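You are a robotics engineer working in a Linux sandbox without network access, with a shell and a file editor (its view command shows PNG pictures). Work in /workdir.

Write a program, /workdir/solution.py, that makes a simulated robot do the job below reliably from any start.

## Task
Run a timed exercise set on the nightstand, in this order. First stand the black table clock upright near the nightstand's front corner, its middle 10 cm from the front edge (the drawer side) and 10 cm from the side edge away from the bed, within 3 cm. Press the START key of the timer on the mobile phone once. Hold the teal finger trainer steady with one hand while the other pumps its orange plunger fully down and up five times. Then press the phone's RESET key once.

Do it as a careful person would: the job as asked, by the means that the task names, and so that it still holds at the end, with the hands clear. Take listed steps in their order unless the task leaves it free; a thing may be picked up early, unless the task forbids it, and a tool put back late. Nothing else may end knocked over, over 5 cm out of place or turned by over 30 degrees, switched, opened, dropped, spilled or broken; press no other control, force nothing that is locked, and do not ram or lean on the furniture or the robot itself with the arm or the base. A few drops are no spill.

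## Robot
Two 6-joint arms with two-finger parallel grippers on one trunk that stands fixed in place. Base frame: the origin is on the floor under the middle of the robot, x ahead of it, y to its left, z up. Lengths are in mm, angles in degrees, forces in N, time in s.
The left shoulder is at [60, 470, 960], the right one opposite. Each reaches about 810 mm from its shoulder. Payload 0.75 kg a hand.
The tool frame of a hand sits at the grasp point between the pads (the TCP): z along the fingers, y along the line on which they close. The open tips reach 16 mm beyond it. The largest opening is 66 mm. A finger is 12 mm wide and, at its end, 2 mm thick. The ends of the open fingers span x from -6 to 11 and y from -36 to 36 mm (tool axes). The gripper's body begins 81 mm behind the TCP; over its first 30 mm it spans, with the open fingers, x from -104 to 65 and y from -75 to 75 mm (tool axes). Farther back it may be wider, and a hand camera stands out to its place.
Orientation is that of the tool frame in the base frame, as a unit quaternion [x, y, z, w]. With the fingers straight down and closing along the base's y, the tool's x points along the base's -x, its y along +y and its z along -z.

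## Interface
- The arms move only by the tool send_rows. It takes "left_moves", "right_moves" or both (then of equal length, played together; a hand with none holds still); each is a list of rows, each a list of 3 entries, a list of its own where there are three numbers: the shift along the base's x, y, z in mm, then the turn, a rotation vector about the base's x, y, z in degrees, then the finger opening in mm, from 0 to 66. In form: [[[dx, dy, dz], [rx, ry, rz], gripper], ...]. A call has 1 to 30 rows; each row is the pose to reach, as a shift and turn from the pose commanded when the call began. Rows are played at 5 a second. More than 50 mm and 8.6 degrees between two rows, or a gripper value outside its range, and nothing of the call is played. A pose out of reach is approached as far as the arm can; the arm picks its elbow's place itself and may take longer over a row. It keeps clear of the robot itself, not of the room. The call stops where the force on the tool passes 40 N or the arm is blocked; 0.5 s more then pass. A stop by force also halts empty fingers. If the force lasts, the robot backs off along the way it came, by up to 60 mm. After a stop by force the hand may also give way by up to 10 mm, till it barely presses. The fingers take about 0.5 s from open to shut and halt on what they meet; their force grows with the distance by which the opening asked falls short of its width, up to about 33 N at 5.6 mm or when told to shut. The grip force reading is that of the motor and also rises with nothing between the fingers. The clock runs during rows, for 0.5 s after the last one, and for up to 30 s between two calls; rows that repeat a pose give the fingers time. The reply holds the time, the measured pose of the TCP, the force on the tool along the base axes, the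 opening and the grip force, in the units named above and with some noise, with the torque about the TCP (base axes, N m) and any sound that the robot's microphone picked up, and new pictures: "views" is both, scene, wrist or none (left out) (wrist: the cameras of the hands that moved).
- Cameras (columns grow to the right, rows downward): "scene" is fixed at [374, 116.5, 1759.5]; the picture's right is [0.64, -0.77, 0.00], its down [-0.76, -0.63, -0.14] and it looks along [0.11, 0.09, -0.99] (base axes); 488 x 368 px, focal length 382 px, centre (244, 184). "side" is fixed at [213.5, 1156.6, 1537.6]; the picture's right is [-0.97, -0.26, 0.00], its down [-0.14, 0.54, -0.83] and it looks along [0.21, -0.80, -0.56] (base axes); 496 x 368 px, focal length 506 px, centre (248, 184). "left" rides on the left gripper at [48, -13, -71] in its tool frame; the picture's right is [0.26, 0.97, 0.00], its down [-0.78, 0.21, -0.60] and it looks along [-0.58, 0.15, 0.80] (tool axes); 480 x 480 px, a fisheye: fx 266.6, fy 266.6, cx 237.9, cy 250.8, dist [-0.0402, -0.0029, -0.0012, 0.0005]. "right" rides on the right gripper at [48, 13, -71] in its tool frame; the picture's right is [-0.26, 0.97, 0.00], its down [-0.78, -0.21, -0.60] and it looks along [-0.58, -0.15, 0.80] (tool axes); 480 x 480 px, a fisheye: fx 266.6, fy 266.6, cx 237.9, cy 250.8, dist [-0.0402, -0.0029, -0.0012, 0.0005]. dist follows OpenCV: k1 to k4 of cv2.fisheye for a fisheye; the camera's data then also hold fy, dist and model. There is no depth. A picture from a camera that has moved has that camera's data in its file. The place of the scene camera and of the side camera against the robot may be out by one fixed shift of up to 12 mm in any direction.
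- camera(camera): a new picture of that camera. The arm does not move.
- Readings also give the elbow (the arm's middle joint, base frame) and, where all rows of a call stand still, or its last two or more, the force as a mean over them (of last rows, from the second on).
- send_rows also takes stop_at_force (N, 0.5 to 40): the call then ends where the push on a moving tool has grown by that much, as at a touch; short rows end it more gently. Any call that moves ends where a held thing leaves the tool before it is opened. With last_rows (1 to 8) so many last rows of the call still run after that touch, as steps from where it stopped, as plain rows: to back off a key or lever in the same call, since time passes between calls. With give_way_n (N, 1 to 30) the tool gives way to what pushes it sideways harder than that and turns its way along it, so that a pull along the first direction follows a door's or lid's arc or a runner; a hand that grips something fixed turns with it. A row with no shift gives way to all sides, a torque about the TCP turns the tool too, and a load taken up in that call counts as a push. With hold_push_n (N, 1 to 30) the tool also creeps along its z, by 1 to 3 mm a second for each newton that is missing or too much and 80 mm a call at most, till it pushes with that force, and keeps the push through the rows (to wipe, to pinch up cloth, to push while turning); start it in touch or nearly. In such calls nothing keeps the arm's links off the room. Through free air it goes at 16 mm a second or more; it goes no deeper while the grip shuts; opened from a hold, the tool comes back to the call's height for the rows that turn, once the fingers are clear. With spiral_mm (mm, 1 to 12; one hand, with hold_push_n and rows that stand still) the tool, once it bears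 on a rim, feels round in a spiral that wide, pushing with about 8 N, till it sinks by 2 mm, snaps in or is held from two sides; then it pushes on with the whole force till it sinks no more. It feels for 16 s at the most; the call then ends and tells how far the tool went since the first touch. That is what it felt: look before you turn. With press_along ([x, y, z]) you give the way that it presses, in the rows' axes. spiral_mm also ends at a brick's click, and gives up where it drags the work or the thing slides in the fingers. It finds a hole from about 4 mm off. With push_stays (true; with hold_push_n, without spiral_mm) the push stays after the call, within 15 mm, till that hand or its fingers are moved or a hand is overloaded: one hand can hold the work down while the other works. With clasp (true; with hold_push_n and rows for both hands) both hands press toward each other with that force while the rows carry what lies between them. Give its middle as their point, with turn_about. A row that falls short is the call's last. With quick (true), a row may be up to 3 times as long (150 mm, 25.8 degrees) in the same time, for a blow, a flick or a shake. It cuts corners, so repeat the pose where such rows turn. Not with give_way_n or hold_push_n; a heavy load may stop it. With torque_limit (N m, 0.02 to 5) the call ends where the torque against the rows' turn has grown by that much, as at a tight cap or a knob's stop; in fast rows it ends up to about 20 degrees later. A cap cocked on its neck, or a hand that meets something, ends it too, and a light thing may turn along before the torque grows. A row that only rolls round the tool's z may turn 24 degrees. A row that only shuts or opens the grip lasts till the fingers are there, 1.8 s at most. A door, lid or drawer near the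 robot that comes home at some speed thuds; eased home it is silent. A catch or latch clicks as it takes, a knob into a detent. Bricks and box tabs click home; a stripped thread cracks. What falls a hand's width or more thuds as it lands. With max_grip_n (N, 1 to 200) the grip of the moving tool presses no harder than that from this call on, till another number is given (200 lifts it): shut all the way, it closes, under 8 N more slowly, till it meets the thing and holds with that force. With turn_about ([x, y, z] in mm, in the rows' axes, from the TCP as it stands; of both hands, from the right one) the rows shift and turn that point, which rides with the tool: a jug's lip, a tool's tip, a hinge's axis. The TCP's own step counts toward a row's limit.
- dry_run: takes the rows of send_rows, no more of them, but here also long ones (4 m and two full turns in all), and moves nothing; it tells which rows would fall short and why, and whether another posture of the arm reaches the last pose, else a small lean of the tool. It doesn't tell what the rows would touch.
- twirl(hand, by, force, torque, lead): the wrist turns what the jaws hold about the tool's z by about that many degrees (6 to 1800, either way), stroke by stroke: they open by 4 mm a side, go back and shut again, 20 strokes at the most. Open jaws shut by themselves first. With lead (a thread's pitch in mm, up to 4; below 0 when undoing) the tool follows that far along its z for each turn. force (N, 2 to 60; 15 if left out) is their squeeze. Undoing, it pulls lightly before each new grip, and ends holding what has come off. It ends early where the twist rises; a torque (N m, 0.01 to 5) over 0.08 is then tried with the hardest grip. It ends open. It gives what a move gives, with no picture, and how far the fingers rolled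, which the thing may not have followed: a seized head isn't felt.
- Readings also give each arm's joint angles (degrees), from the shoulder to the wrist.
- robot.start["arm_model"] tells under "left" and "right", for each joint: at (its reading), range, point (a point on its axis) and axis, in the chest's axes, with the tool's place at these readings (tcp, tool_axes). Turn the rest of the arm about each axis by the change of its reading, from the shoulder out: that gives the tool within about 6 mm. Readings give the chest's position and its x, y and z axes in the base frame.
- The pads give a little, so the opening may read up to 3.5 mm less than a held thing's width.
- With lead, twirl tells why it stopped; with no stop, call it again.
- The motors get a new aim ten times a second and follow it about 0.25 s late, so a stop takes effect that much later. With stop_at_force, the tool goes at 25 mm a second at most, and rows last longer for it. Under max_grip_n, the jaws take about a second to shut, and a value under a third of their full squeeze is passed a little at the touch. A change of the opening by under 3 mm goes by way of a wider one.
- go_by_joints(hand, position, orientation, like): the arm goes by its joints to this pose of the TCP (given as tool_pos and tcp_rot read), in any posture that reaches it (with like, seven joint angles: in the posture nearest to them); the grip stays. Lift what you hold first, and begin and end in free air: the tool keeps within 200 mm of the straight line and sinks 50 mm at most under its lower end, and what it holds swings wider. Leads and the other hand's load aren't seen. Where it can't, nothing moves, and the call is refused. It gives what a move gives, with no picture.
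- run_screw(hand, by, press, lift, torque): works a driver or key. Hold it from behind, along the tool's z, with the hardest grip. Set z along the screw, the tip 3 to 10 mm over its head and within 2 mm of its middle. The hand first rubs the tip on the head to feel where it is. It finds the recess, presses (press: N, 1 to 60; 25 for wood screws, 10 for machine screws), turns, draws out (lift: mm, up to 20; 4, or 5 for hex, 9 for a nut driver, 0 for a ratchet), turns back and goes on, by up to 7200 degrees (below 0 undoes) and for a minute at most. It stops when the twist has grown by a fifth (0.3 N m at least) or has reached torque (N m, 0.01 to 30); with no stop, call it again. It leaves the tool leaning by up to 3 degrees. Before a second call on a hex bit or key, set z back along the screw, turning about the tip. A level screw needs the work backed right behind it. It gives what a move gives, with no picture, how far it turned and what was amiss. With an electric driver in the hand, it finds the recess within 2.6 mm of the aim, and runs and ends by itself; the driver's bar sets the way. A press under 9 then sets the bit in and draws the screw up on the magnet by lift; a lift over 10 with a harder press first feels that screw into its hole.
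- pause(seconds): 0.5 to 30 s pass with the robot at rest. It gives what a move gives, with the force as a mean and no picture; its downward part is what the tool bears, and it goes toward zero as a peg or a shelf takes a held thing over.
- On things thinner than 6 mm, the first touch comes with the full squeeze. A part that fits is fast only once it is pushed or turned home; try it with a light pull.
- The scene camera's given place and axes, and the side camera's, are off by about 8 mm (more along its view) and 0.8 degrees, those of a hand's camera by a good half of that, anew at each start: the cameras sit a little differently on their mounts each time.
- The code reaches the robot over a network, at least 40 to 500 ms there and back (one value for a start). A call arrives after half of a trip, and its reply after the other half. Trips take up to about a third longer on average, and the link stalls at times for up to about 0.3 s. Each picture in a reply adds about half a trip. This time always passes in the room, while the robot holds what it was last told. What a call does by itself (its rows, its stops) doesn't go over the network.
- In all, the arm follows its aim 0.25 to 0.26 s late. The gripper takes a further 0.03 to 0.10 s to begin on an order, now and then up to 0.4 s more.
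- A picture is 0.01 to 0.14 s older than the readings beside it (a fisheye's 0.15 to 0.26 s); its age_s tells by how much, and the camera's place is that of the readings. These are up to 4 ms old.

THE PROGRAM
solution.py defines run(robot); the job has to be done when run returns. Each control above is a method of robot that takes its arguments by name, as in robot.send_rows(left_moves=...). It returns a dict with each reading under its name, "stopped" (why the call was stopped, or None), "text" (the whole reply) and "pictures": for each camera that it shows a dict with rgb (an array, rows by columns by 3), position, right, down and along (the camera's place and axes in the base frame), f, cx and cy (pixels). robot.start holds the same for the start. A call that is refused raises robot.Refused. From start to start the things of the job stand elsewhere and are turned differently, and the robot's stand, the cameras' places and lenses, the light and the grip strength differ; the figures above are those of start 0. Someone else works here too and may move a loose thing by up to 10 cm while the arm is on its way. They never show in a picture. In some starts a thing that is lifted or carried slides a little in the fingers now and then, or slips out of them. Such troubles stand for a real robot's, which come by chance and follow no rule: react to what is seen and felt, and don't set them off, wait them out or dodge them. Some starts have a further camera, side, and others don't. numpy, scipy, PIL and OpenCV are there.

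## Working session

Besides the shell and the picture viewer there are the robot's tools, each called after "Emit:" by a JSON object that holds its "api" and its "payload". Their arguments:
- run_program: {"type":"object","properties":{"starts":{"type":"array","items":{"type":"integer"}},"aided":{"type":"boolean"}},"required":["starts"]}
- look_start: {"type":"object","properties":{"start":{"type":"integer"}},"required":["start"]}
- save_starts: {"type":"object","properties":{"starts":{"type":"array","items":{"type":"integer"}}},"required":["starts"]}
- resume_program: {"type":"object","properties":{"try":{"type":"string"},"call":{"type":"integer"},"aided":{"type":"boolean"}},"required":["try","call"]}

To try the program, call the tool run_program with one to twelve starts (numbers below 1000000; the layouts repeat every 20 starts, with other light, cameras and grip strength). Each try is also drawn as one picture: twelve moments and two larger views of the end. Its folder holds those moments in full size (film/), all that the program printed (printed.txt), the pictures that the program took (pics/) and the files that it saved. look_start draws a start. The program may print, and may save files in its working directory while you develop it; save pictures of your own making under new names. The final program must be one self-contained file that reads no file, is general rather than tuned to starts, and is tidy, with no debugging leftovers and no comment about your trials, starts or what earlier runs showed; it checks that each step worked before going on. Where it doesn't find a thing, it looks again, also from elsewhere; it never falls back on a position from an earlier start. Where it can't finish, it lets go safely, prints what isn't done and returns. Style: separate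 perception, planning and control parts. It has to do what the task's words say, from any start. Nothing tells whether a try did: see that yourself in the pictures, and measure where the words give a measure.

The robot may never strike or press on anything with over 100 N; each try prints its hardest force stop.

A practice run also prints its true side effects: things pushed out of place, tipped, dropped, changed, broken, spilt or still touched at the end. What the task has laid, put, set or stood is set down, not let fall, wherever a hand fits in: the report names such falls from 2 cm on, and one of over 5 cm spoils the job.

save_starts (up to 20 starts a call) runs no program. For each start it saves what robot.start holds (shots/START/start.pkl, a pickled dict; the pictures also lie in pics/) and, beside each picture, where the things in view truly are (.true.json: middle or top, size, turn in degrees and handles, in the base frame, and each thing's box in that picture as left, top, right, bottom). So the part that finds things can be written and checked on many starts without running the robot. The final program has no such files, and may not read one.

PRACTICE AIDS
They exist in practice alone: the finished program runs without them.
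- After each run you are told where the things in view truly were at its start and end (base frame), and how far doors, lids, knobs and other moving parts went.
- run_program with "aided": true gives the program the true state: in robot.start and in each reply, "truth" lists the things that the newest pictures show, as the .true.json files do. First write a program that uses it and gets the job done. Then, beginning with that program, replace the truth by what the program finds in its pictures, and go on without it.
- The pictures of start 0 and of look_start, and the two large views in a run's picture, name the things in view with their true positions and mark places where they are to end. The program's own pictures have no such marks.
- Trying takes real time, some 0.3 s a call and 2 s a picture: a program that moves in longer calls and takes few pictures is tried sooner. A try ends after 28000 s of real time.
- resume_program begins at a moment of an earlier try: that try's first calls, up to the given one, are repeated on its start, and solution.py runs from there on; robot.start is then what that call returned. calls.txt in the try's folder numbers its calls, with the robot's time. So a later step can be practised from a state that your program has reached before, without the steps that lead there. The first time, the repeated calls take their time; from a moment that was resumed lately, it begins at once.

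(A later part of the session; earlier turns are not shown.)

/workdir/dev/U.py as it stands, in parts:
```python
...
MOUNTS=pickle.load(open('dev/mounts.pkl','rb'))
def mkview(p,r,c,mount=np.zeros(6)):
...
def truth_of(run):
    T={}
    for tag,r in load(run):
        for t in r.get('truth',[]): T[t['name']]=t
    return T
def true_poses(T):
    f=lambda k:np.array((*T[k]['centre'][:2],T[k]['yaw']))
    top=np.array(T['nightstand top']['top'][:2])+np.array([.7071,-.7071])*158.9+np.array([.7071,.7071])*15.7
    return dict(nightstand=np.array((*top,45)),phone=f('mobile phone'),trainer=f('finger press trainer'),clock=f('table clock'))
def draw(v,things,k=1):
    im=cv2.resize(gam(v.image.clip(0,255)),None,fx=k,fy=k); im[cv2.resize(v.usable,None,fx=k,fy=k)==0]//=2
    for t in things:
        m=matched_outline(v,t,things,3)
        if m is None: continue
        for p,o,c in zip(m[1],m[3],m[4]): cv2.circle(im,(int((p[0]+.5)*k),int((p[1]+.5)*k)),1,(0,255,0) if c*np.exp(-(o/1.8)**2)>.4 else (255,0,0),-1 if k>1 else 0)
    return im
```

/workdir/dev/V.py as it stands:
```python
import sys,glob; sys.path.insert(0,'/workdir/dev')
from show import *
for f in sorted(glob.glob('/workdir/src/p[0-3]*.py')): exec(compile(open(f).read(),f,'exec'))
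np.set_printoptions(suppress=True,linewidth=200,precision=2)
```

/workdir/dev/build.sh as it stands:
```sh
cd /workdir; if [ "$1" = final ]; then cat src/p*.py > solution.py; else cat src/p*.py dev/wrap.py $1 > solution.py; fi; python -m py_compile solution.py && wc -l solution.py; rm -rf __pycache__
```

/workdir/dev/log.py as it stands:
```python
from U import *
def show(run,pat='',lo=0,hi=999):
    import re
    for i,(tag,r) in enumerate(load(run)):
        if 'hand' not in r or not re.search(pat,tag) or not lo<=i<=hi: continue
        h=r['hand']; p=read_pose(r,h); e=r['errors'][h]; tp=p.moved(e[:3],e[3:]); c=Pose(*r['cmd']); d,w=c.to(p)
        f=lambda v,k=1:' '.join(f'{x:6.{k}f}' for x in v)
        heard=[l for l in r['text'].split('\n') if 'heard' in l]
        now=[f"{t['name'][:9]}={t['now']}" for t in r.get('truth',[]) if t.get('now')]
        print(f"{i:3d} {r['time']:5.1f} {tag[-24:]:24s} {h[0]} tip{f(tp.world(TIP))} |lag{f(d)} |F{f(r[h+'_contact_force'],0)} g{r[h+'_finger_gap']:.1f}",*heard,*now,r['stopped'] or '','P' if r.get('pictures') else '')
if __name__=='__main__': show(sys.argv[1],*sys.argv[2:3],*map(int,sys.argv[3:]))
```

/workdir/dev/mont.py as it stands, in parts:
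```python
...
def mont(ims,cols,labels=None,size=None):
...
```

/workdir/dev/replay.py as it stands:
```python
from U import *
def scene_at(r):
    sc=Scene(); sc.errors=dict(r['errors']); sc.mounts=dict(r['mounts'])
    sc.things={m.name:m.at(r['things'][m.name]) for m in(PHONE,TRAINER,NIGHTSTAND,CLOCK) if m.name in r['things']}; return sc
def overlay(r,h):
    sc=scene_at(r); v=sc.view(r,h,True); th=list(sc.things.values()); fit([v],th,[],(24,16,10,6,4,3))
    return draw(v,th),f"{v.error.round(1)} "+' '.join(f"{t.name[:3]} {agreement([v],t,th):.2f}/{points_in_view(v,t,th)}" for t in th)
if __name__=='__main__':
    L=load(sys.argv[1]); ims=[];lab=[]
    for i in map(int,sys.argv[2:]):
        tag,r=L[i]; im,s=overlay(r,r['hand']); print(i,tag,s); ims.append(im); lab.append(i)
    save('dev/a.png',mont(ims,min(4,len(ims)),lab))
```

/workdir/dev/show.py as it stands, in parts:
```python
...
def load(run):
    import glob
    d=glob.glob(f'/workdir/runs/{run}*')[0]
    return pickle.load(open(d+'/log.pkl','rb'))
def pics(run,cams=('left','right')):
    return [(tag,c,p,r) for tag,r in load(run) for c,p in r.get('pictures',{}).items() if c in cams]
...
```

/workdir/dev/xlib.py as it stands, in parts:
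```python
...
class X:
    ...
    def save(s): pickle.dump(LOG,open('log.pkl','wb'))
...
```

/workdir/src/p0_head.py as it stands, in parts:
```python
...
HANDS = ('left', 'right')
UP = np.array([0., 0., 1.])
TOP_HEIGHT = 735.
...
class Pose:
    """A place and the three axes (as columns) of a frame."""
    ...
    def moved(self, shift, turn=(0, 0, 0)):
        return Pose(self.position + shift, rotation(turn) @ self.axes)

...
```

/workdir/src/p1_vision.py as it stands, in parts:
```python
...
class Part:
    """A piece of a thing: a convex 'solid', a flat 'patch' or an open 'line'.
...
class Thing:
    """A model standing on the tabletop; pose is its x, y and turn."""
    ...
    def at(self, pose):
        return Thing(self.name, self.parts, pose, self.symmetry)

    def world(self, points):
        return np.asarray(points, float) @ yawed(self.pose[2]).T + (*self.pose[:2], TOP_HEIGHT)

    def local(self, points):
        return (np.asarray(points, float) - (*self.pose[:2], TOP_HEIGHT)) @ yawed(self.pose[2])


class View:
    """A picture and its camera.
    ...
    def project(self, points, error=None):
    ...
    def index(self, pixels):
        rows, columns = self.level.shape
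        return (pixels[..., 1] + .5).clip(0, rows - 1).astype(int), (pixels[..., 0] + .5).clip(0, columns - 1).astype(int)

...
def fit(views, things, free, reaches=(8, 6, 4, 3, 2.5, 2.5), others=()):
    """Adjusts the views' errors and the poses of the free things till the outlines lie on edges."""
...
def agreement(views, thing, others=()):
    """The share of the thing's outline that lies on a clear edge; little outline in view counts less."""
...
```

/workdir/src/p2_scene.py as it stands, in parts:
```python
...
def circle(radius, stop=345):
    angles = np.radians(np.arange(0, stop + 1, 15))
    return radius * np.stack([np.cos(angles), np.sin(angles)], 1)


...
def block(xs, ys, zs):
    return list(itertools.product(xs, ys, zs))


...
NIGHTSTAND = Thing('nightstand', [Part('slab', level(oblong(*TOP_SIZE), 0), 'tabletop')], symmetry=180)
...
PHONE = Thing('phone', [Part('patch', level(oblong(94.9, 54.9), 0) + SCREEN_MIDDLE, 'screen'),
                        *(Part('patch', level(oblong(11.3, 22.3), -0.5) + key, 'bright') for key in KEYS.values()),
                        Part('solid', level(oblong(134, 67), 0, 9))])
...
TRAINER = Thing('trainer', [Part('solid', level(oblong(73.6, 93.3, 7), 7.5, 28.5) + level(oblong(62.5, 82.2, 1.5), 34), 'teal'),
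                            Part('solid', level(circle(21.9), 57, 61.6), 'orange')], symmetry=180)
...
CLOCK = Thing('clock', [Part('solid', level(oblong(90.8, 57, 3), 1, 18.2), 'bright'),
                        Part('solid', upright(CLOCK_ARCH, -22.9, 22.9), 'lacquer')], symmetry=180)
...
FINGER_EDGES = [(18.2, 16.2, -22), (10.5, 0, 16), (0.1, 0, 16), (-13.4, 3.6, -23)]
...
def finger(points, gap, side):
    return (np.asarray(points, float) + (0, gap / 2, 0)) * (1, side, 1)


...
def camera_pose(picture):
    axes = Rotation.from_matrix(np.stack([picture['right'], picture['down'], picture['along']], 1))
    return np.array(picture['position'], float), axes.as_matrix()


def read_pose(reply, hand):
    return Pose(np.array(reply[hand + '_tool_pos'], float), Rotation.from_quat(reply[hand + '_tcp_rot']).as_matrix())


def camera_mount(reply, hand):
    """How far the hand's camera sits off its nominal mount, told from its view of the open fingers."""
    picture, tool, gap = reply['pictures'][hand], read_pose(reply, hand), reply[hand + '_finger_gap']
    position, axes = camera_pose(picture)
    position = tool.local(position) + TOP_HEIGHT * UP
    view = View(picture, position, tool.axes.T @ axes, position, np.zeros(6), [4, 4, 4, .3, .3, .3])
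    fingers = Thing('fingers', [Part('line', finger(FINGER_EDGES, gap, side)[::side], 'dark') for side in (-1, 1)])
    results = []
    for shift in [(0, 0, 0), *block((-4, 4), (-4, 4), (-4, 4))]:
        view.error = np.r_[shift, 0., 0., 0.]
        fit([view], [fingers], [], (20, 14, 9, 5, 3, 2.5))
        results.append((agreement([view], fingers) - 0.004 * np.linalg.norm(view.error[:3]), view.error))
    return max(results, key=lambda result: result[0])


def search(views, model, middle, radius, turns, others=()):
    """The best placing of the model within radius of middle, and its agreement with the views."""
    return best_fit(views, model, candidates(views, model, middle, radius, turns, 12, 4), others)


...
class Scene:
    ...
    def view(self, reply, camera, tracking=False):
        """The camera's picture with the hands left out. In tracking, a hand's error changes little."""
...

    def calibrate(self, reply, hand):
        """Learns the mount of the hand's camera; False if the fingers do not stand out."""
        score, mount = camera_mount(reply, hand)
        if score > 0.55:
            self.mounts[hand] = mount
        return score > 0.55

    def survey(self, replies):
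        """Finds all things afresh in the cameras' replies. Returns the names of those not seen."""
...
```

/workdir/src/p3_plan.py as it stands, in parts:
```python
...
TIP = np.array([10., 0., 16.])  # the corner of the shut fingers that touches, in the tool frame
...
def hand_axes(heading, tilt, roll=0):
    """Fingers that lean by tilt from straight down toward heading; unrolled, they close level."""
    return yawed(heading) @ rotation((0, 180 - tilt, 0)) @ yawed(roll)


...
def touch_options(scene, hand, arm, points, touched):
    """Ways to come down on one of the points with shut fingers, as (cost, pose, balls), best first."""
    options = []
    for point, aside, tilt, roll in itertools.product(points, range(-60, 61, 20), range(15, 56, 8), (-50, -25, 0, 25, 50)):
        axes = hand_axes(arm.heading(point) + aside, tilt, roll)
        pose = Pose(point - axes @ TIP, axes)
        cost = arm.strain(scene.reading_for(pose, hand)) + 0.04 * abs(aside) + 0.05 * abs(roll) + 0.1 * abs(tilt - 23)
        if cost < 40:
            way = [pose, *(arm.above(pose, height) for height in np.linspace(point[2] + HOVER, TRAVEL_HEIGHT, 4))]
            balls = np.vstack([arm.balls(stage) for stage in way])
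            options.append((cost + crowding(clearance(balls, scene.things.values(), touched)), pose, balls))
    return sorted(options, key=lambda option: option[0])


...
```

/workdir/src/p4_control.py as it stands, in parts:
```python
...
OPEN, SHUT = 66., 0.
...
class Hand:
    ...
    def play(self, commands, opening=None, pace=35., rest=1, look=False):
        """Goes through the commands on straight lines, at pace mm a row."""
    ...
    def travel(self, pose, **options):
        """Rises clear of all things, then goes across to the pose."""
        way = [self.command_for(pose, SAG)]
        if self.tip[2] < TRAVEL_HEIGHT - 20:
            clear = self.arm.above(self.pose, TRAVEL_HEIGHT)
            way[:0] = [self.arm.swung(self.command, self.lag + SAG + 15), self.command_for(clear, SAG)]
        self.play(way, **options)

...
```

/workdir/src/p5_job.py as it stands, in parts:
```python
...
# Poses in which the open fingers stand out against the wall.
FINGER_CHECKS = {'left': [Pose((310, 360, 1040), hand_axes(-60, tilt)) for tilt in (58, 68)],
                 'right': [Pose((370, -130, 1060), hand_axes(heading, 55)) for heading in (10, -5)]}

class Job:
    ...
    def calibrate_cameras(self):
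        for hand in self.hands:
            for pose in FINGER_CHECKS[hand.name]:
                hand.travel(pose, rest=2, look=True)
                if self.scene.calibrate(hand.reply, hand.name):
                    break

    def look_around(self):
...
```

View /workdir/dev/a.png

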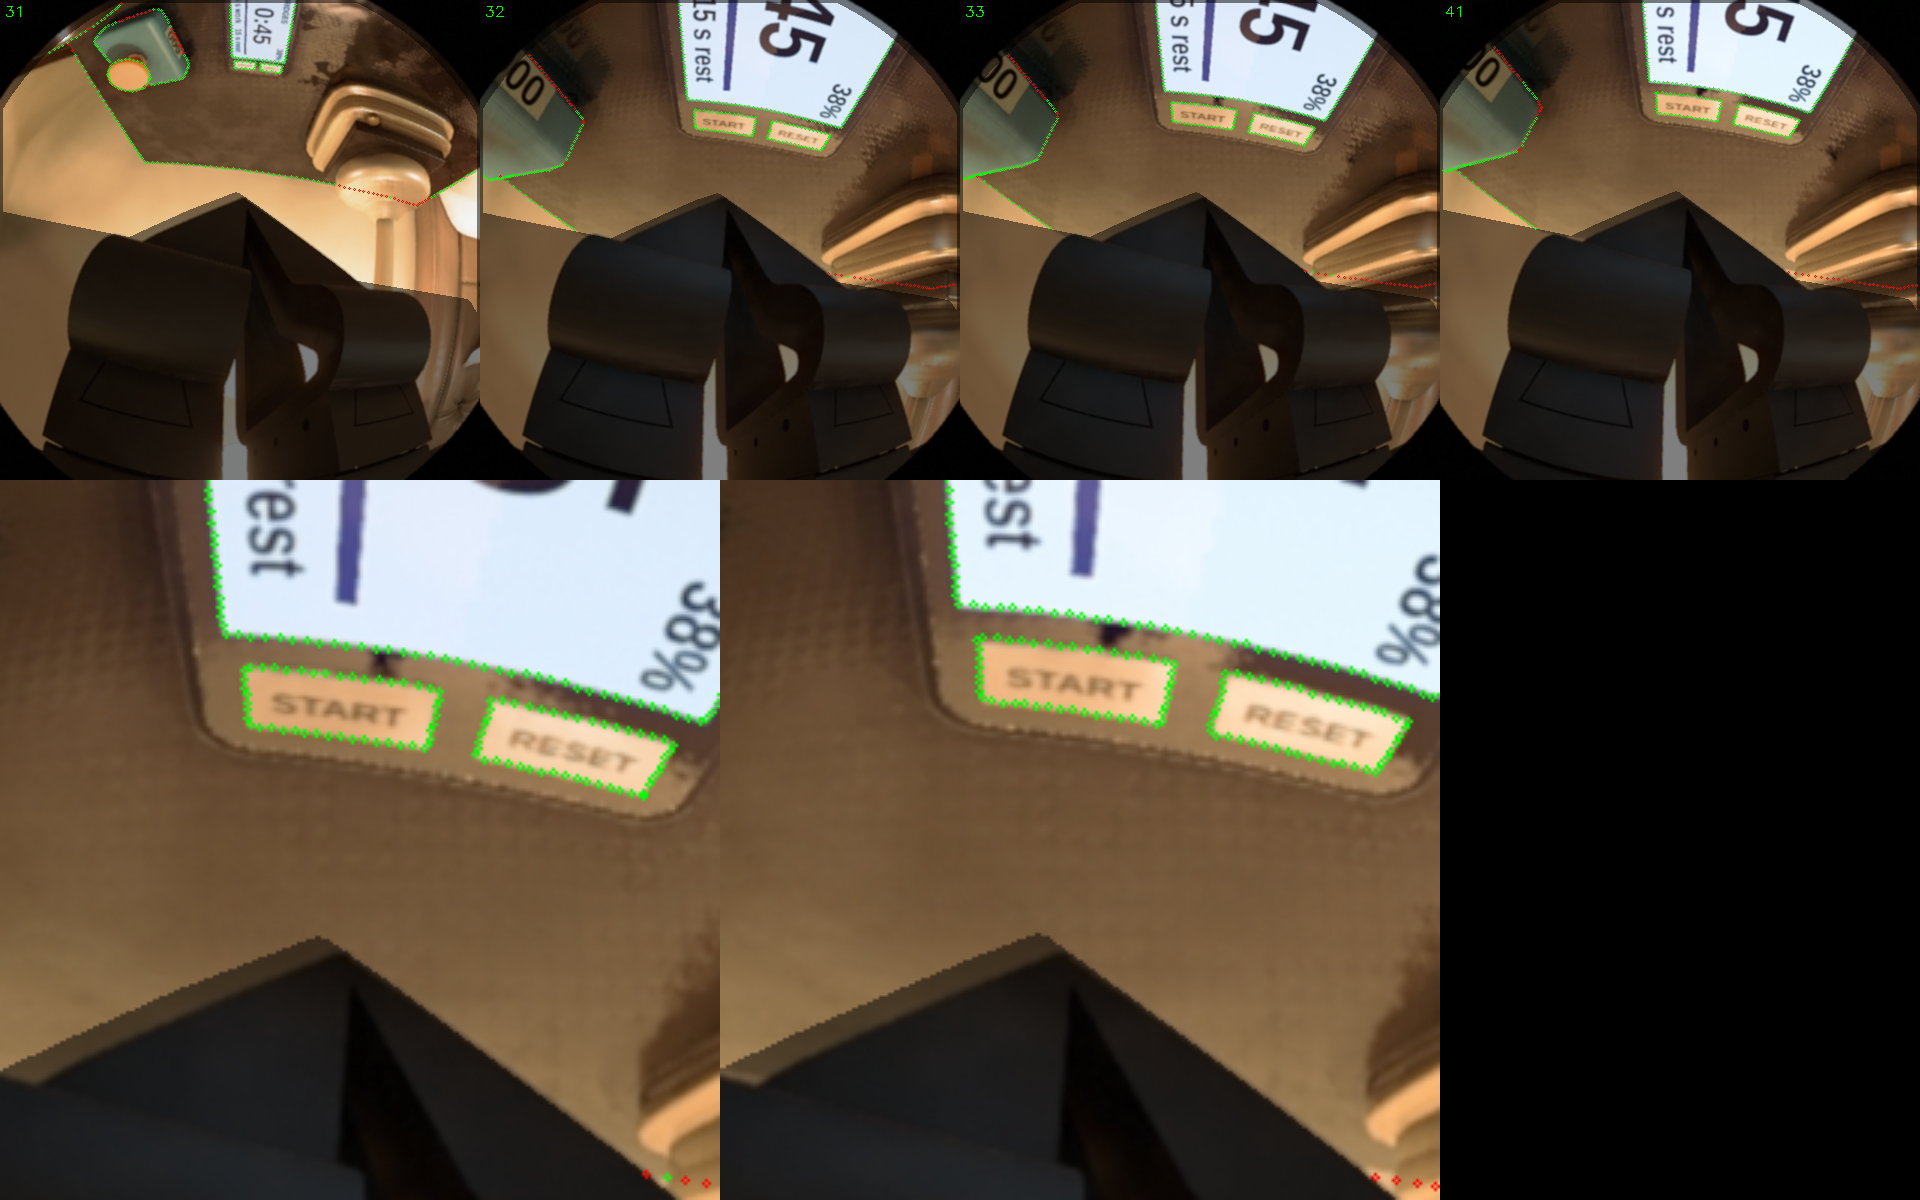

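```bash
cd /workdir && cp solution.py /tmp/keep.py && cat > solution.py <<'EOF'
import pickle
def run(robot):
    L=[('start',robot.start)]
    L.append(('c',robot.send_rows(left_moves=[[[0,0,0],[0,0,0],0]]*2,views='both')))
    L.append(('s',robot.camera(camera='side')))
    pickle.dump(L,open('log.pkl','wb'))
EOF
cat > dev/t.py <<'EOF'
from U import *
T=truth_of('004_start0'); TP=true_poses(T); th=[m.at(TP[m.name]) for m in(PHONE,TRAINER,CLOCK,NIGHTSTAND)]
for tag,c,p,r in pics('004_start0',('left',)):
    if tag[0] in 'ku':
        v=mkview(p,r,c,MOUNTS['004_start0',c]); fit([v],th,[],(30,25,20,15,10,7,5,3,3,3))
        tp=read_pose(r,c).moved(v.error[:3],v.error[3:]); print(tag,th[0].local(tp.world(TIP)),np.degrees(np.arccos(-tp.axes[2,2])).round(),agreement([v],th[0]).round(2),r.get('heard'),r['left_contact_force'])
EOF
python dev/t.py
```

```text
k60 [ 51.43 -12.73  68.86] 22.0 0.86 None [-24.9, 15.1, 1.4]
k35 [ 52.83 -13.64  48.72] 23.0 0.89 None [5.8, -3.9, 4.1]
k20 [ 52.23 -13.96  34.85] 22.0 0.89 None [-20.4, 14.0, 4.6]
k10 [ 53.84 -15.01  20.51] 22.0 0.89 None [-13.6, 9.7, 4.8]
k0 [ 55.63 -15.06  11.56] 22.0 0.88 click [-16.5, 11.3, 8.0]
k-10 [ 59.91 -13.61   6.81] 22.0 0.65 None [-20.4, 13.0, 13.4]
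k-20 [ 59.06 -14.57   9.5 ] 23.0 0.87 None [-21.0, 14.5, 22.5]
k-30 [ 76.24 -14.7    9.7 ] 25.0 0.42 None [5.5, -4.0, 0.1]
k-40 [ 75.69 -14.93  10.34] 29.0 0.43 None [1.2, 0.2, 18.7]
u-30 [ 75.62 -15.04  10.66] 29.0 0.42 None [12.3, -7.2, 13.5]
u0 [ 74.7  -14.87   9.61] 27.0 0.42 click, click [22.4, -14.8, -3.2]
u30 [ 56.65 -16.18  14.36] 23.0 0.89 None [12.0, -7.4, -8.4]
u60 [ 56.87 -16.21  37.71] 23.0 0.9 None [1.8, -1.1, -8.2]
```

Emit:
{"api": "resume_program", "payload": {"try": "008_start0", "call": 37, "aided": true}}

```text
start 0: the program ran to its end; ended at 78 s after 2 calls; force stops 0; side effects: phone is still touched; picture: runs/009_start0/film.png
truly, at the start (base frame, mm): table clock middle [538.0, -73.0, 802.0], turned -149.0 degrees; nightstand top top [559.0, 262.0, 735.0], turned -135.0 degrees; phone start key middle [600.0, 101.0, 745.0], slid to -0.0 (shut 0.0, open 1.0); finger press trainer middle [503.0, 47.0, 752.0], turned -123.0 degrees; trainer plunger middle [503.0, 47.0, 788.0], slid to -0.0 (shut 0.0, open 15.0); phone reset key middle [620.0, 121.0, 745.0], slid to -0.0 (shut 0.0, open 1.0); mobile phone middle [573.0, 148.0, 740.0], turned -45.0 degrees; bedside lamp switch middle [709.0, 197.0, 782.0], slid to -0.0 (shut 0.0, open 4.0); bedside lamp middle [799.0, 177.0, 1132.0], turned -135.0 degrees
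truly, at the end (base frame, mm): table clock middle [412.0, 132.0, 802.0], turned -140.0 degrees; nightstand top top [559.0, 262.0, 735.0], turned -135.0 degrees; phone start key middle [600.0, 101.0, 745.0], slid to -0.0 (shut 0.0, open 1.0); finger press trainer middle [503.0, 47.0, 752.0], turned -123.0 degrees; trainer plunger middle [503.0, 47.0, 788.0], slid to -0.0 (shut 0.0, open 15.0); phone reset key middle [620.0, 121.0, 745.0], slid to -0.0 (shut 0.0, open 1.0); mobile phone middle [573.0, 148.0, 740.0], turned -45.0 degrees; bedside lamp switch middle [709.0, 197.0, 782.0], slid to -0.0 (shut 0.0, open 4.0); top nightstand drawer middle [622.0, 218.0, 600.0], slid to 0.0 (shut 0.0, open 330.0); bedside lamp middle [799.0, 177.0, 1132.0], turned -135.0 degrees
truly, parts that move: phone start key slides from 0 (shut) to 1 (open) mm: -0 at the start, -0 to -0 on the way, -0 at the end; trainer plunger slides from 0 (shut) to 15 (open) mm: -0 at the start, -0 to -0 on the way, -0 at the end; phone reset key slides from 0 (shut) to 1 (open) mm: -0 at the start, -0 to -0 on the way, -0 at the end; bedside lamp switch slides from 0 (shut) to 4 (open) mm: -0 at the start, -0 to -0 on the way, -0 at the end; top nightstand drawer slides from 0 (shut) to 330 (open) mm: 0 at the start, 0 to 0 on the way, 0 at the end
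```

```bash
cd /workdir; ls runs/009_start0 runs/009_start0/pics; cat > dev/t.py <<'EOF'
from replay import *
A=load('008_start0')[37][1]; L=load('009_start0'); r={**A,**L[1][1]}
sc=scene_at(A); v=sc.view(r,'left',True); th=list(sc.things.values()); fit([v],th,[],(24,16,10,6,4,3,3))
tp=read_pose(r,'left').moved(v.error[:3],v.error[3:]); print(v.error,sc.things['phone'].local(tp.world(TIP)),np.degrees(np.arccos(-tp.axes[2,2])))
im=cv2.resize(gam(r['pictures']['left']['rgb'],.55),None,fx=4,fy=4,interpolation=cv2.INTER_CUBIC)
for P in [*finger(FINGER_EDGES,0,1),*finger(FINGER_EDGES,0,-1)]: cv2.circle(im,tuple(((v.project(tp.world(P))+.5)*4).astype(int).tolist()),3,(0,255,0),-1)
s=cv2.resize(gam(L[2][1]['pictures']['side']['rgb'],.6),None,fx=2,fy=2,interpolation=cv2.INTER_CUBIC)
save('dev/a.png',mont([im[400:1136,560:1552],s],2))
EOF
python dev/t.py
```

```text
runs/009_start0:
calls.txt
film
film.png
log.pkl
pics
printed.txt
solution.py

runs/009_start0/pics:
050_left.json
050_left.png
050_scene.json
050_scene.png
051_side.json
051_side.png
[-6.27  0.93  2.54  0.23  2.69 -1.46] [ 55.97 -15.57  14.91] 38.926564262205545
```

View /workdir/dev/a.png

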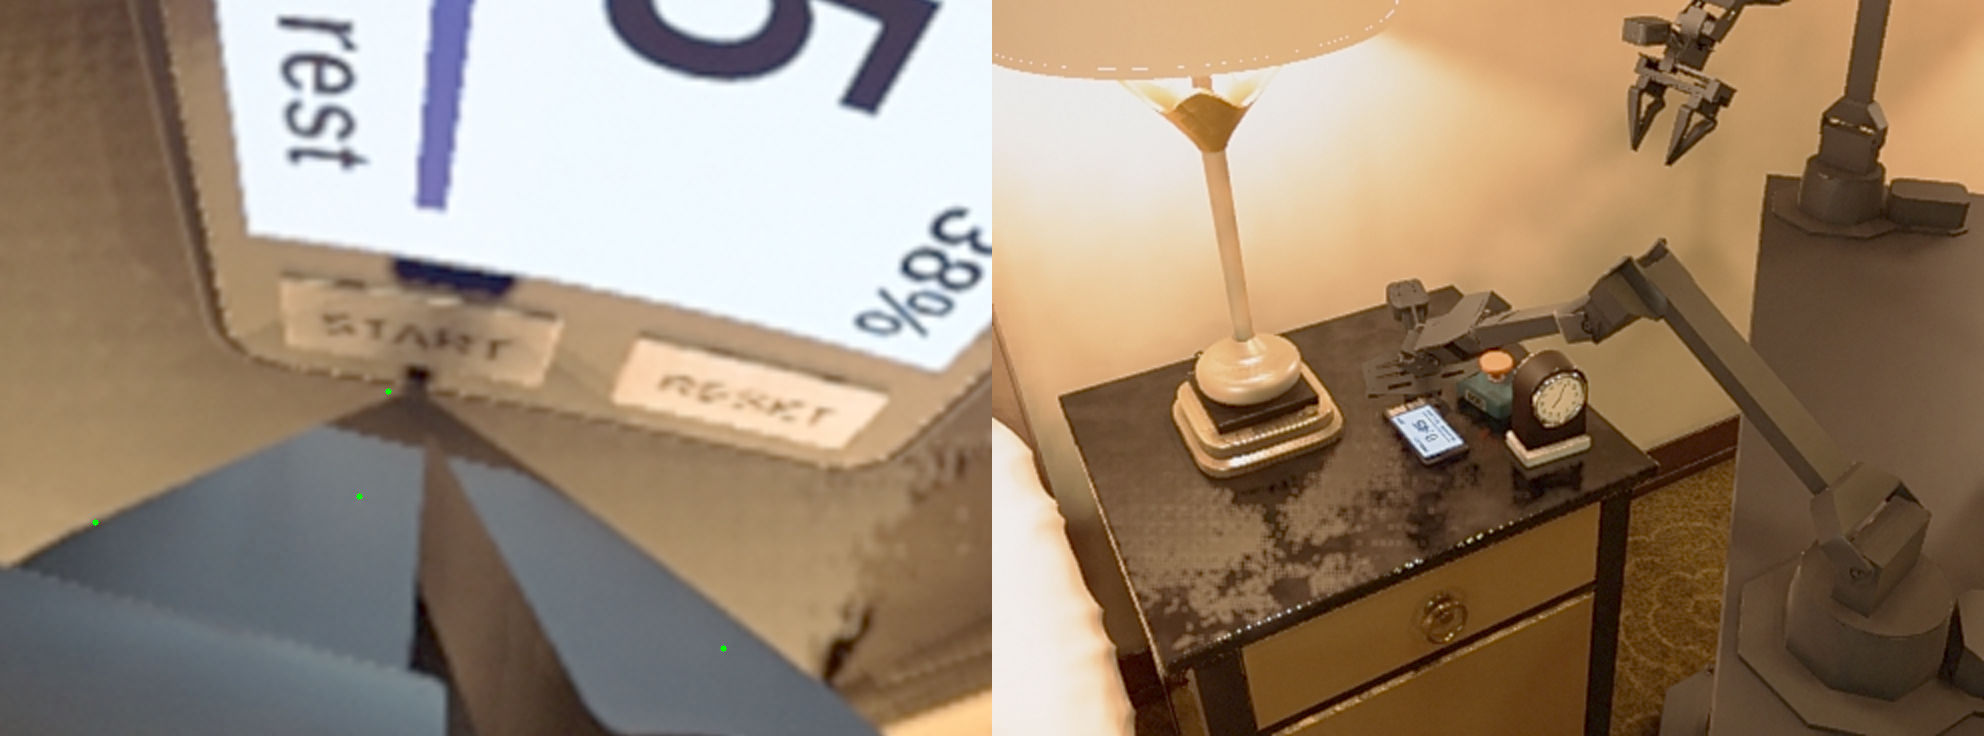

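```bash
cd /workdir && cp /tmp/keep.py solution.py; cat > dev/t.py <<'EOF'
from replay import *
L=load('008_start0'); ims=[]
def show(r,h,e):
    p=r['pictures'][h]; tool=read_pose(r,h); pos,A=camera_pose(p); pos=tool.local(pos)+TOP_HEIGHT*UP
    v=View(p,pos,tool.axes.T@A,pos,np.zeros(6),[4,4,4,.3,.3,.3]); v.error=e
    F=Thing('fingers',[Part('line',finger(FINGER_EDGES,r[h+'_finger_gap'],s)[::s],'dark') for s in(-1,1)])
    print(h,e,agreement([v],F)); ims.append(draw(v,[F],2)[280:760])
for i,h in((1,'left'),(2,'right')):
    r=L[i][1]; show(r,h,camera_mount(r,h)[1]); show(r,h,MOUNTS.get(('004_start0',h),np.zeros(6)))
save('dev/a.png',mont(ims,2))
EOF
python dev/t.py
```

```text
left [-2.4   3.89  6.23 -0.32  0.07  0.74] 0.7473219905785724
left [-0.32  1.01 -2.05  0.21  0.32  0.18] 0.6826677390869763
right [ 5.89 -1.5  -2.36 -0.01  0.02  0.11] 0.798514672558432
right [0. 0. 0. 0. 0. 0.] 0.15956227144955945
```

View /workdir/dev/a.png

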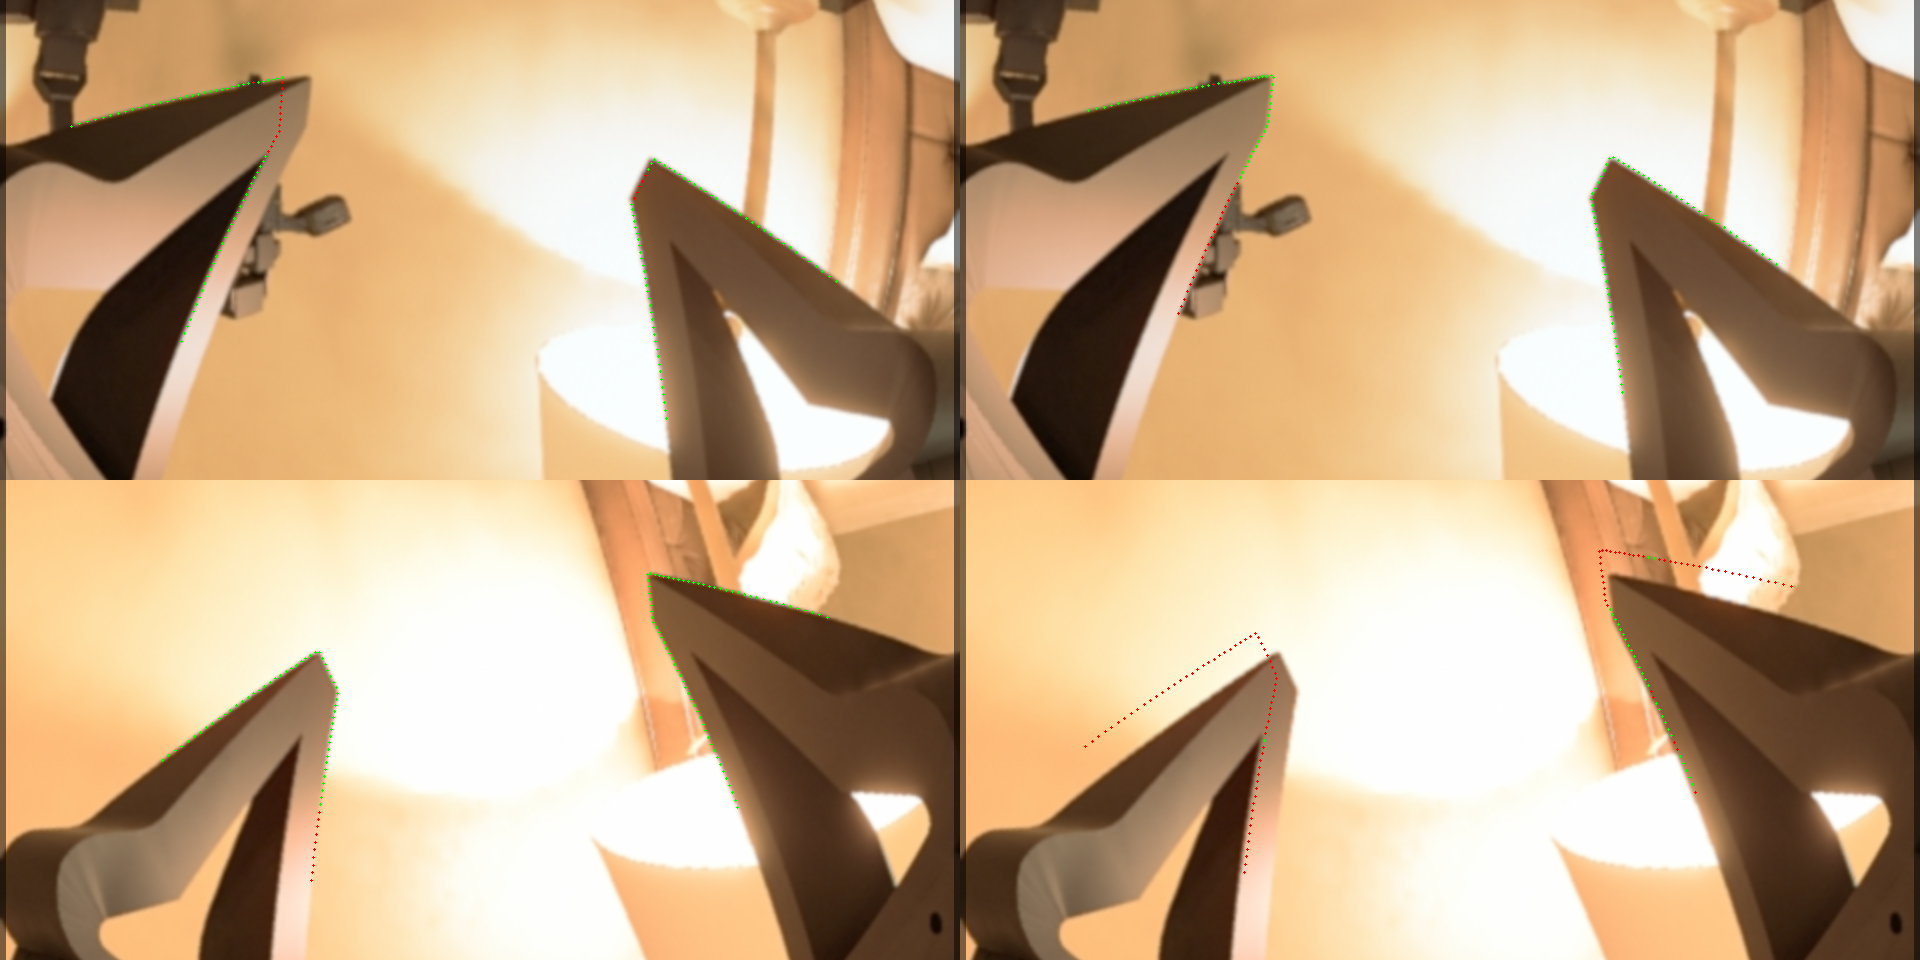

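```bash
cd /workdir && python - <<'EOF'
p='src/p2_scene.py'; s=open(p).read()
a=s.index("def camera_mount("); b=s.index("def search(")
s=s[:a]+'''def finger_view(reply, hand, edges):
    """The hand camera's view in the tool frame, and the fingers' edges as a thing in it."""
    picture, tool, gap = reply['pictures'][hand], read_pose(reply, hand), reply[hand + '_finger_gap']
    position, axes = camera_pose(picture)
    position = tool.local(position) + TOP_HEIGHT * UP
    view = View(picture, position, tool.axes.T @ axes, position, np.zeros(6), [4, 4, 4, .3, .3, .3])
    return view, Thing('fingers', [Part('line', finger(edges, gap, side)[::side], 'dark') for side in (-1, 1)])


def camera_mount(opened, shut, hand):
    """How far the hand's camera sits off its mount, and how well that explains the open and the shut fingers."""
    view, fingers = finger_view(opened, hand, FINGER_EDGES)
    shut_view, shut_fingers = finger_view(shut, hand, FINGER_EDGES[:2])
    results = []
    for shift in block(*[(-6, 0, 6)] * 3):
        view.error = np.r_[shift, 0., 0., 0.]
        fit([view], [fingers], [], (12, 8, 5, 3, 2.5, 2.5))
        shut_view.error = view.error
        results.append((view.error, np.sqrt(agreement([view], fingers) * agreement([shut_view], shut_fingers))))
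    return max(results, key=lambda result: result[1])


'''+s[b:]
s=s.replace('''    def calibrate(self, reply, hand):
        """Learns the mount of the hand's camera; False if the fingers do not stand out."""
        score, mount = camera_mount(reply, hand)
        if score > 0.55:
            self.mounts[hand] = mount
        return score > 0.55

''','')
open(p,'w').write(s)
EOF
cat > dev/t.py <<'EOF'
from U import *
import time
for run in sorted(glob.glob('runs/00[56]*')):
    P={(tag,h):r for tag,h,p,r in pics(run[5:])}; out=[]
    for h in HANDS:
        if ('fin0',h) in P:
            t=time.time(); e,s=camera_mount(P['fin66',h],P['fin0',h],h); out.append(f"{h[0]} {s:.2f} {(e-MOUNTS[run[5:],h])[:3].round(1)} {time.time()-t:.1f}s")
    print(run[5:],*out)
L=load('008_start0'); print(camera_mount(L[1][1],L[31][1],'left'))
EOF
python dev/t.py
```

```text
005_start1 l 0.74 [-0.1 -0.7  0.3] 0.3s r 0.59 [-0.1 -0.3 -0.3] 0.3s
005_start3 l 0.84 [-0.1 -0.2  0.1] 0.3s r 0.81 [-0.1  0.3  0. ] 0.3s
005_start5 l 0.80 [ 0.1 -0.   0.1] 0.3s r 0.74 [-0.2  0.1  0.1] 0.3s
005_start6 l 0.75 [-0.1 -0.5  0.4] 0.3s r 0.76 [-0.2  0.  -0.2] 0.2s
006_start13 l 0.66 [-0.  -0.2 -0.1] 0.3s r 0.55 [-0.2  0.4 -0.2] 0.3s
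006_start14 l 0.81 [ 0.1 -0.2 -0.3] 0.2s r 0.75 [-0.1  1.   0.4] 0.2s
006_start16 l 0.72 [ 0.1 -0.6  0.2] 0.3s r 0.70 [-0.1  0.4 -0. ] 0.2s
006_start17 l 0.61 [ 0.  -1.3  0.3] 0.3s r 0.79 [ 0.1 -0.4  0.4] 0.3s
006_start18 l 0.81 [ 0.2  0.2 -0. ] 0.2s r 0.64 [0.  0.3 0.4] 0.3s
006_start19 l 0.64 [-0.2  0.2  0. ] 0.2s r 0.68 [ 0.   0.6 -0. ] 0.2s
006_start2 l 0.77 [ 0.  -0.5 -0. ] 0.2s r 0.70 [-0.1  0.9 -0. ] 0.2s
006_start4 l 0.68 [ 0.2 -1.3  0.3] 0.2s r 0.66 [-0.   0.1  0. ] 0.2s
006_start7 l 0.68 [ 0.1  0.1 -0.1] 0.2s r 0.83 [-0.1 -0.1  0.1] 0.2s
006_start9 l 0.61 [-0.   0.1 -0.2] 0.2s r 0.73 [-0.   0.3 -0.2] 0.2s
(array([-0.17,  0.47, -1.56, -0.04,  0.13, -0.06]), np.float64(0.6963620375762454))
```

```bash
cd /workdir && python - <<'EOF'
p='src/p2_scene.py'; s=open(p).read()
s=s.replace('''    return max(results, key=lambda result: result[1])
''','''    mount, score = max(results, key=lambda result: result[1])
    shut_view.error, shut_view.expected, shut_view.doubt = mount, mount, shut_view.doubt / 4
    fit([shut_view], [shut_fingers], [], (3, 2.5))
    return shut_view.error, score
''')
open(p,'w').write(s)
p='src/p3_plan.py'; s=open(p).read()
s=s.replace("0.1 * abs(tilt - 23)","0.008 * (tilt - 20) ** 2")
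open(p,'w').write(s)
p='src/p5_job.py'; s=open(p).read()
s=s.replace('''{'left': [Pose((310, 360, 1040), hand_axes(-60, tilt)) for tilt in (58, 68)],
                 'right': [Pose((370, -130, 1060), hand_axes(heading, 55)) for heading in (10, -5)]}''','''{'left': [Pose((340, 330, 1040), hand_axes(heading, 55)) for heading in (-42, -25, -60)],
                 'right': [Pose((370, -130, 1060), hand_axes(heading, 55)) for heading in (10, -5, 25)]}''')
s=s.replace('''            for pose in FINGER_CHECKS[hand.name]:
                hand.travel(pose, rest=2, look=True)
                if self.scene.calibrate(hand.reply, hand.name):
                    break
''','''            best = 0.
            for pose in FINGER_CHECKS[hand.name]:
                hand.travel(pose, opening=OPEN, rest=2, look=True)
                opened = hand.reply
                hand.play([hand.command], opening=SHUT, rest=4, look=True)
                mount, score = camera_mount(opened, hand.reply, hand.name)
                if score > best:
                    self.scene.mounts[hand.name], best = mount, score
                if best > 0.55:
                    break
''')
open(p,'w').write(s)
EOF
python dev/t.py | tail -8; sh dev/build.sh
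```

```text
006_start17 l 0.61 [ 0.1 -0.6  0.2] 0.2s r 0.79 [-0.1 -0.3  0.3] 0.2s
006_start18 l 0.81 [0.3 0.2 0. ] 0.2s r 0.64 [ 0.4 -0.3  0.5] 0.2s
006_start19 l 0.64 [0.1 0.3 0.2] 0.2s r 0.68 [0.4 0.1 0.1] 0.2s
006_start2 l 0.77 [ 0.1 -0.  -0.1] 0.2s r 0.70 [ 0.1  0.4 -0.1] 0.2s
006_start4 l 0.68 [ 0.1 -0.7  0.2] 0.2s r 0.66 [ 0.4 -0.4  0.1] 0.2s
006_start7 l 0.68 [0.5 0.3 0.1] 0.2s r 0.83 [-0.  -0.1  0.1] 0.2s
006_start9 l 0.61 [ 0.4  0.2 -0. ] 0.2s r 0.73 [ 0.3  0.1 -0.1] 0.2s
(array([ 0.01,  0.45, -1.48, -0.04,  0.15, -0.06]), np.float64(0.6963620375762454))
1017 solution.py
```

Emit:
{"api": "run_program", "payload": {"starts": [0], "aided": true}}

```text
start 0: the program ran to its end; ended at 163 s after 79 calls; force stops 0; side effects: none; picture: runs/010_start0/film.png
truly, at the start (base frame, mm): table clock middle [538.0, -73.0, 802.0], turned -149.0 degrees; nightstand top top [559.0, 262.0, 735.0], turned -135.0 degrees; phone start key middle [600.0, 101.0, 745.0], slid to -0.0 (shut 0.0, open 1.0); finger press trainer middle [503.0, 47.0, 752.0], turned -123.0 degrees; trainer plunger middle [503.0, 47.0, 788.0], slid to -0.0 (shut 0.0, open 15.0); phone reset key middle [620.0, 121.0, 745.0], slid to -0.0 (shut 0.0, open 1.0); mobile phone middle [573.0, 148.0, 740.0], turned -45.0 degrees; bedside lamp switch middle [709.0, 197.0, 782.0], slid to -0.0 (shut 0.0, open 4.0); bedside lamp middle [799.0, 177.0, 1132.0], turned -135.0 degrees
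truly, at the end (base frame, mm): table clock middle [411.0, 132.0, 802.0], turned -140.0 degrees; nightstand top top [559.0, 262.0, 735.0], turned -135.0 degrees; phone start key middle [600.0, 101.0, 745.0], slid to -0.0 (shut 0.0, open 1.0); finger press trainer middle [503.0, 48.0, 752.0], turned -124.0 degrees; trainer plunger middle [503.0, 48.0, 788.0], slid to -0.0 (shut 0.0, open 15.0); phone reset key middle [620.0, 121.0, 745.0], slid to -0.0 (shut 0.0, open 1.0)
truly, parts that move: phone start key slides from 0 (shut) to 1 (open) mm: -0 at the start, -0 to 1 on the way, -0 at the end; trainer plunger slides from 0 (shut) to 15 (open) mm: -0 at the start, -0 to 15 on the way, -0 at the end; phone reset key slides from 0 (shut) to 1 (open) mm: -0 at the start, -0 to 0.6 on the way, -0 at the end; bedside lamp switch slides from 0 (shut) to 4 (open) mm: -0 at the start, -0 to -0 on the way, -0 at the end; top nightstand drawer slides from 0 (shut) to 330 (open) mm: 0 at the start, 0 to 0 on the way, 0 at the end
```

```bash
cd /workdir && python dev/log.py 010_start0 '' 32 90
```

```text
 33  72.1 press_key/hover/travel   l tip 531.7  154.2  945.6 |lag   0.8    4.0    0.5 |F   -14     11     -1 g0.0  P
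 34  74.9 press_key/hover          l tip 604.3  103.0  776.0 |lag  -1.8    3.7    0.5 |F   -17     12      2 g0.0  P
 35  76.4 press_key/hover/steer    l tip 606.7   99.5  775.8 |lag  -2.5    3.5    0.0 |F   -19     13      4 g0.0  P
 36  78.3 press_key/swing          l tip 600.0  103.6  746.8 |lag  -2.1    2.8    1.3 |F   -10      6      6 g0.0  
 37  79.5 press_key/swing          l tip 599.4  103.5  745.8 |lag  -1.6    2.0    4.3 |F    -3      2      7 g0.0 heard: click phone sta=1.0  
 38  81.0 press_key/swing          l tip 608.4   97.0  776.3 |lag  -6.8    5.3  -31.5 |F    -2      1     -8 g0.0  P
 39  87.2 exercise/travel          l tip 292.3  364.9 1047.9 |lag   1.1   -3.2    4.4 |F    11     -3      4 g0.0  
 40  90.1 exercise/hover/travel    r tip 404.5  -22.3  951.9 |lag  -1.4   -0.6    6.5 |F     1      3      7 g0.1  P
 41  92.7 exercise/hover           r tip 463.7   51.1  796.2 |lag  -3.6   -5.0   -2.8 |F   -14    -18      3 g0.1  P
 42  94.3 exercise/hover/steer     r tip 466.4   55.5  795.4 |lag  -3.8   -4.3   -2.5 |F   -15    -18      3 g0.1  P
 43  96.0 exercise/swing           r tip 463.3   51.9  773.0 |lag  -2.7   -2.8    1.7 |F    -3     -2      5 g0.1  
 44  97.2 exercise/swing           r tip 463.1   50.2  768.5 |lag  -1.5   -2.8    5.2 |F   -13    -17      6 g0.1  
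 45  98.3 exercise/swing           r tip 463.5   50.7  768.3 |lag   0.1   -0.5   13.0 |F   -10    -11     12 g0.1  
 46  99.4 exercise/swing           r tip 463.7   50.8  768.4 |lag   1.7    1.5   21.1 |F    -9    -12     14 g0.1  
 47 100.6 exercise                 r tip 463.6   50.8  768.4 |lag   1.7    1.6   21.1 |F    -8    -12     13 g0.1  P
 48 104.0 exercise/hover/travel    l tip 516.7   97.9  945.7 |lag  -0.5    1.3    0.9 |F   -22     12     -3 g0.0  P
 49 106.3 exercise/hover           l tip 505.8   51.0  829.8 |lag  -3.1    4.6    0.8 |F   -19     13      2 g0.0  P
 50 107.9 exercise/hover/steer     l tip 509.6   46.7  828.8 |lag  -2.7    3.5    0.3 |F   -22     15      1 g0.0  P
 51 109.8 exercise/swing           l tip 504.5   50.7  799.9 |lag  -1.8    3.0    1.0 |F   -22     15      3 g0.0  
 52 111.0 exercise/swing           l tip 504.7   50.5  799.7 |lag  -0.4    2.0    6.8 |F     1     -0      8 g0.0  
 53 112.1 exercise/swing           l tip 504.8   50.3  796.8 |lag   0.9    0.9    9.9 |F   -12      9      8 g0.0 trainer p=2.7  
 54 113.2 exercise/swing           l tip 504.5   50.5  793.6 |lag   1.9    0.3   12.7 |F   -13     10     10 g0.0 trainer p=5.7  
 55 114.4 exercise/swing           l tip 504.8   50.7  790.8 |lag   3.6   -0.4   15.9 |F   -16     12     10 g0.0 trainer p=8.6  
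 56 115.5 exercise/swing           l tip 504.9   50.5  789.1 |lag   5.1   -1.6   20.2 |F     8     -2     13 g0.0 trainer p=10.1  
 57 116.6 exercise/swing           l tip 504.4   50.7  786.5 |lag   6.1   -2.3   23.6 |F    -9      8     14 g0.0 trainer p=12.6  
 58 117.8 exercise/swing           l tip 505.0   50.4  784.0 |lag   8.2   -3.5   27.1 |F   -12      8     15 g0.0 trainer p=15.0  
 59 119.1 exercise/swing           l tip 505.0   50.4  783.9 |lag   9.9   -4.6   32.9 |F   -10     10     20 g0.0 trainer p=15.0  
 60 120.2 exercise                 l tip 505.0   50.4  783.9 |lag   9.9   -4.6   32.9 |F    -6      8     19 g0.0 trainer p=15.0  P
 61 121.9 exercise/swing           l tip 506.9   47.4  809.7 |lag  -6.0    4.2  -29.0 |F     5     -3     -8 g0.0  P
 62 123.9 exercise/swing           l tip 504.7   49.6  783.9 |lag   9.4   -5.4   33.0 |F   -11      8     18 g0.0 trainer p=15.0  
 63 125.5 exercise/swing           l tip 508.1   47.5  808.5 |lag  -4.8    4.3  -30.2 |F     0     -1     -8 g0.0  
 64 127.4 exercise/swing           l tip 505.0   49.9  783.8 |lag   9.7   -5.1   32.9 |F     5     -2     18 g0.0 trainer p=15.0  
 65 128.9 exercise/swing           l tip 506.3   45.7  809.8 |lag  -6.7    2.5  -28.9 |F     1     -0     -9 g0.0  
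 66 130.8 exercise/swing           l tip 502.6   48.5  784.0 |lag   7.4   -6.5   33.0 |F   -15     12     20 g0.0 trainer p=15.0  
 67 132.4 exercise/swing           l tip 506.2   47.5  807.3 |lag  -6.8    4.3  -31.4 |F     6     -4     -8 g0.0  
 68 134.3 exercise/swing           l tip 503.3   48.9  783.9 |lag   8.3   -6.1   32.9 |F   -17     14     20 g0.0 trainer p=15.0  P
 69 136.2 exercise/swing           l tip 510.8   44.1  827.5 |lag  -5.0    2.9  -31.1 |F    -0      0     -8 g0.0  P
 70 140.4 exercise/travel          l tip 295.4  369.4 1047.0 |lag   3.9    1.0    3.5 |F    11     -4      4 g0.0  
 71 144.7 exercise/travel          r tip 337.2  -85.9 1039.1 |lag   1.8    0.1  -14.1 |F     1     -1     -8 g0.1  P
 72 148.1 press_key/hover/travel   l tip 548.9  213.3  945.2 |lag  -3.3    0.6   -0.1 |F    -8      4      2 g0.0  P
 73 150.9 press_key/hover          l tip 624.7  123.9  774.9 |lag  -2.4    2.0   -0.7 |F   -18      9      6 g0.0  P
 74 152.4 press_key/hover/steer    l tip 626.7  119.0  775.2 |lag  -3.5    0.5   -0.2 |F   -19      9      6 g0.0  P
 75 154.0 press_key/hover/steer    l tip 628.0  119.6  774.8 |lag  -3.7   -0.4   -0.3 |F   -13      5      5 g0.0  P
 76 155.9 press_key/swing          l tip 621.8  123.5  748.1 |lag  -2.2    0.3    2.4 |F    -4      2      5 g0.0  
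 77 157.0 press_key/swing          l tip 621.5  123.6  746.1 |lag  -1.4   -0.0    4.4 |F    -4      1      7 g0.0 heard: click phone res=0.6  
 78 158.6 press_key/swing          l tip 629.8  120.4  777.7 |lag  -8.4    4.4  -30.5 |F    -1     -1     -9 g0.0 heard: click  PTraceback (most recent call last):
  File "/workdir/dev/log.py", line 11, in <module>
    if __name__=='__main__': show(sys.argv[1],*sys.argv[2:3],*map(int,sys.argv[3:]))
                             ~~~~^^^^^^^^^^^^^^^^^^^^^^^^^^^^^^^^^^^^^^^^^^^^^^^^^^^
  File "/workdir/dev/log.py", line 6, in show
    h=r['hand']; p=read_pose(r,h); e=r['errors'][h]; tp=p.moved(e[:3],e[3:]); c=Pose(*r['cmd']); d,w=c.to(p)
                                     ~^^^^^^^^^^
KeyError: 'errors'
```

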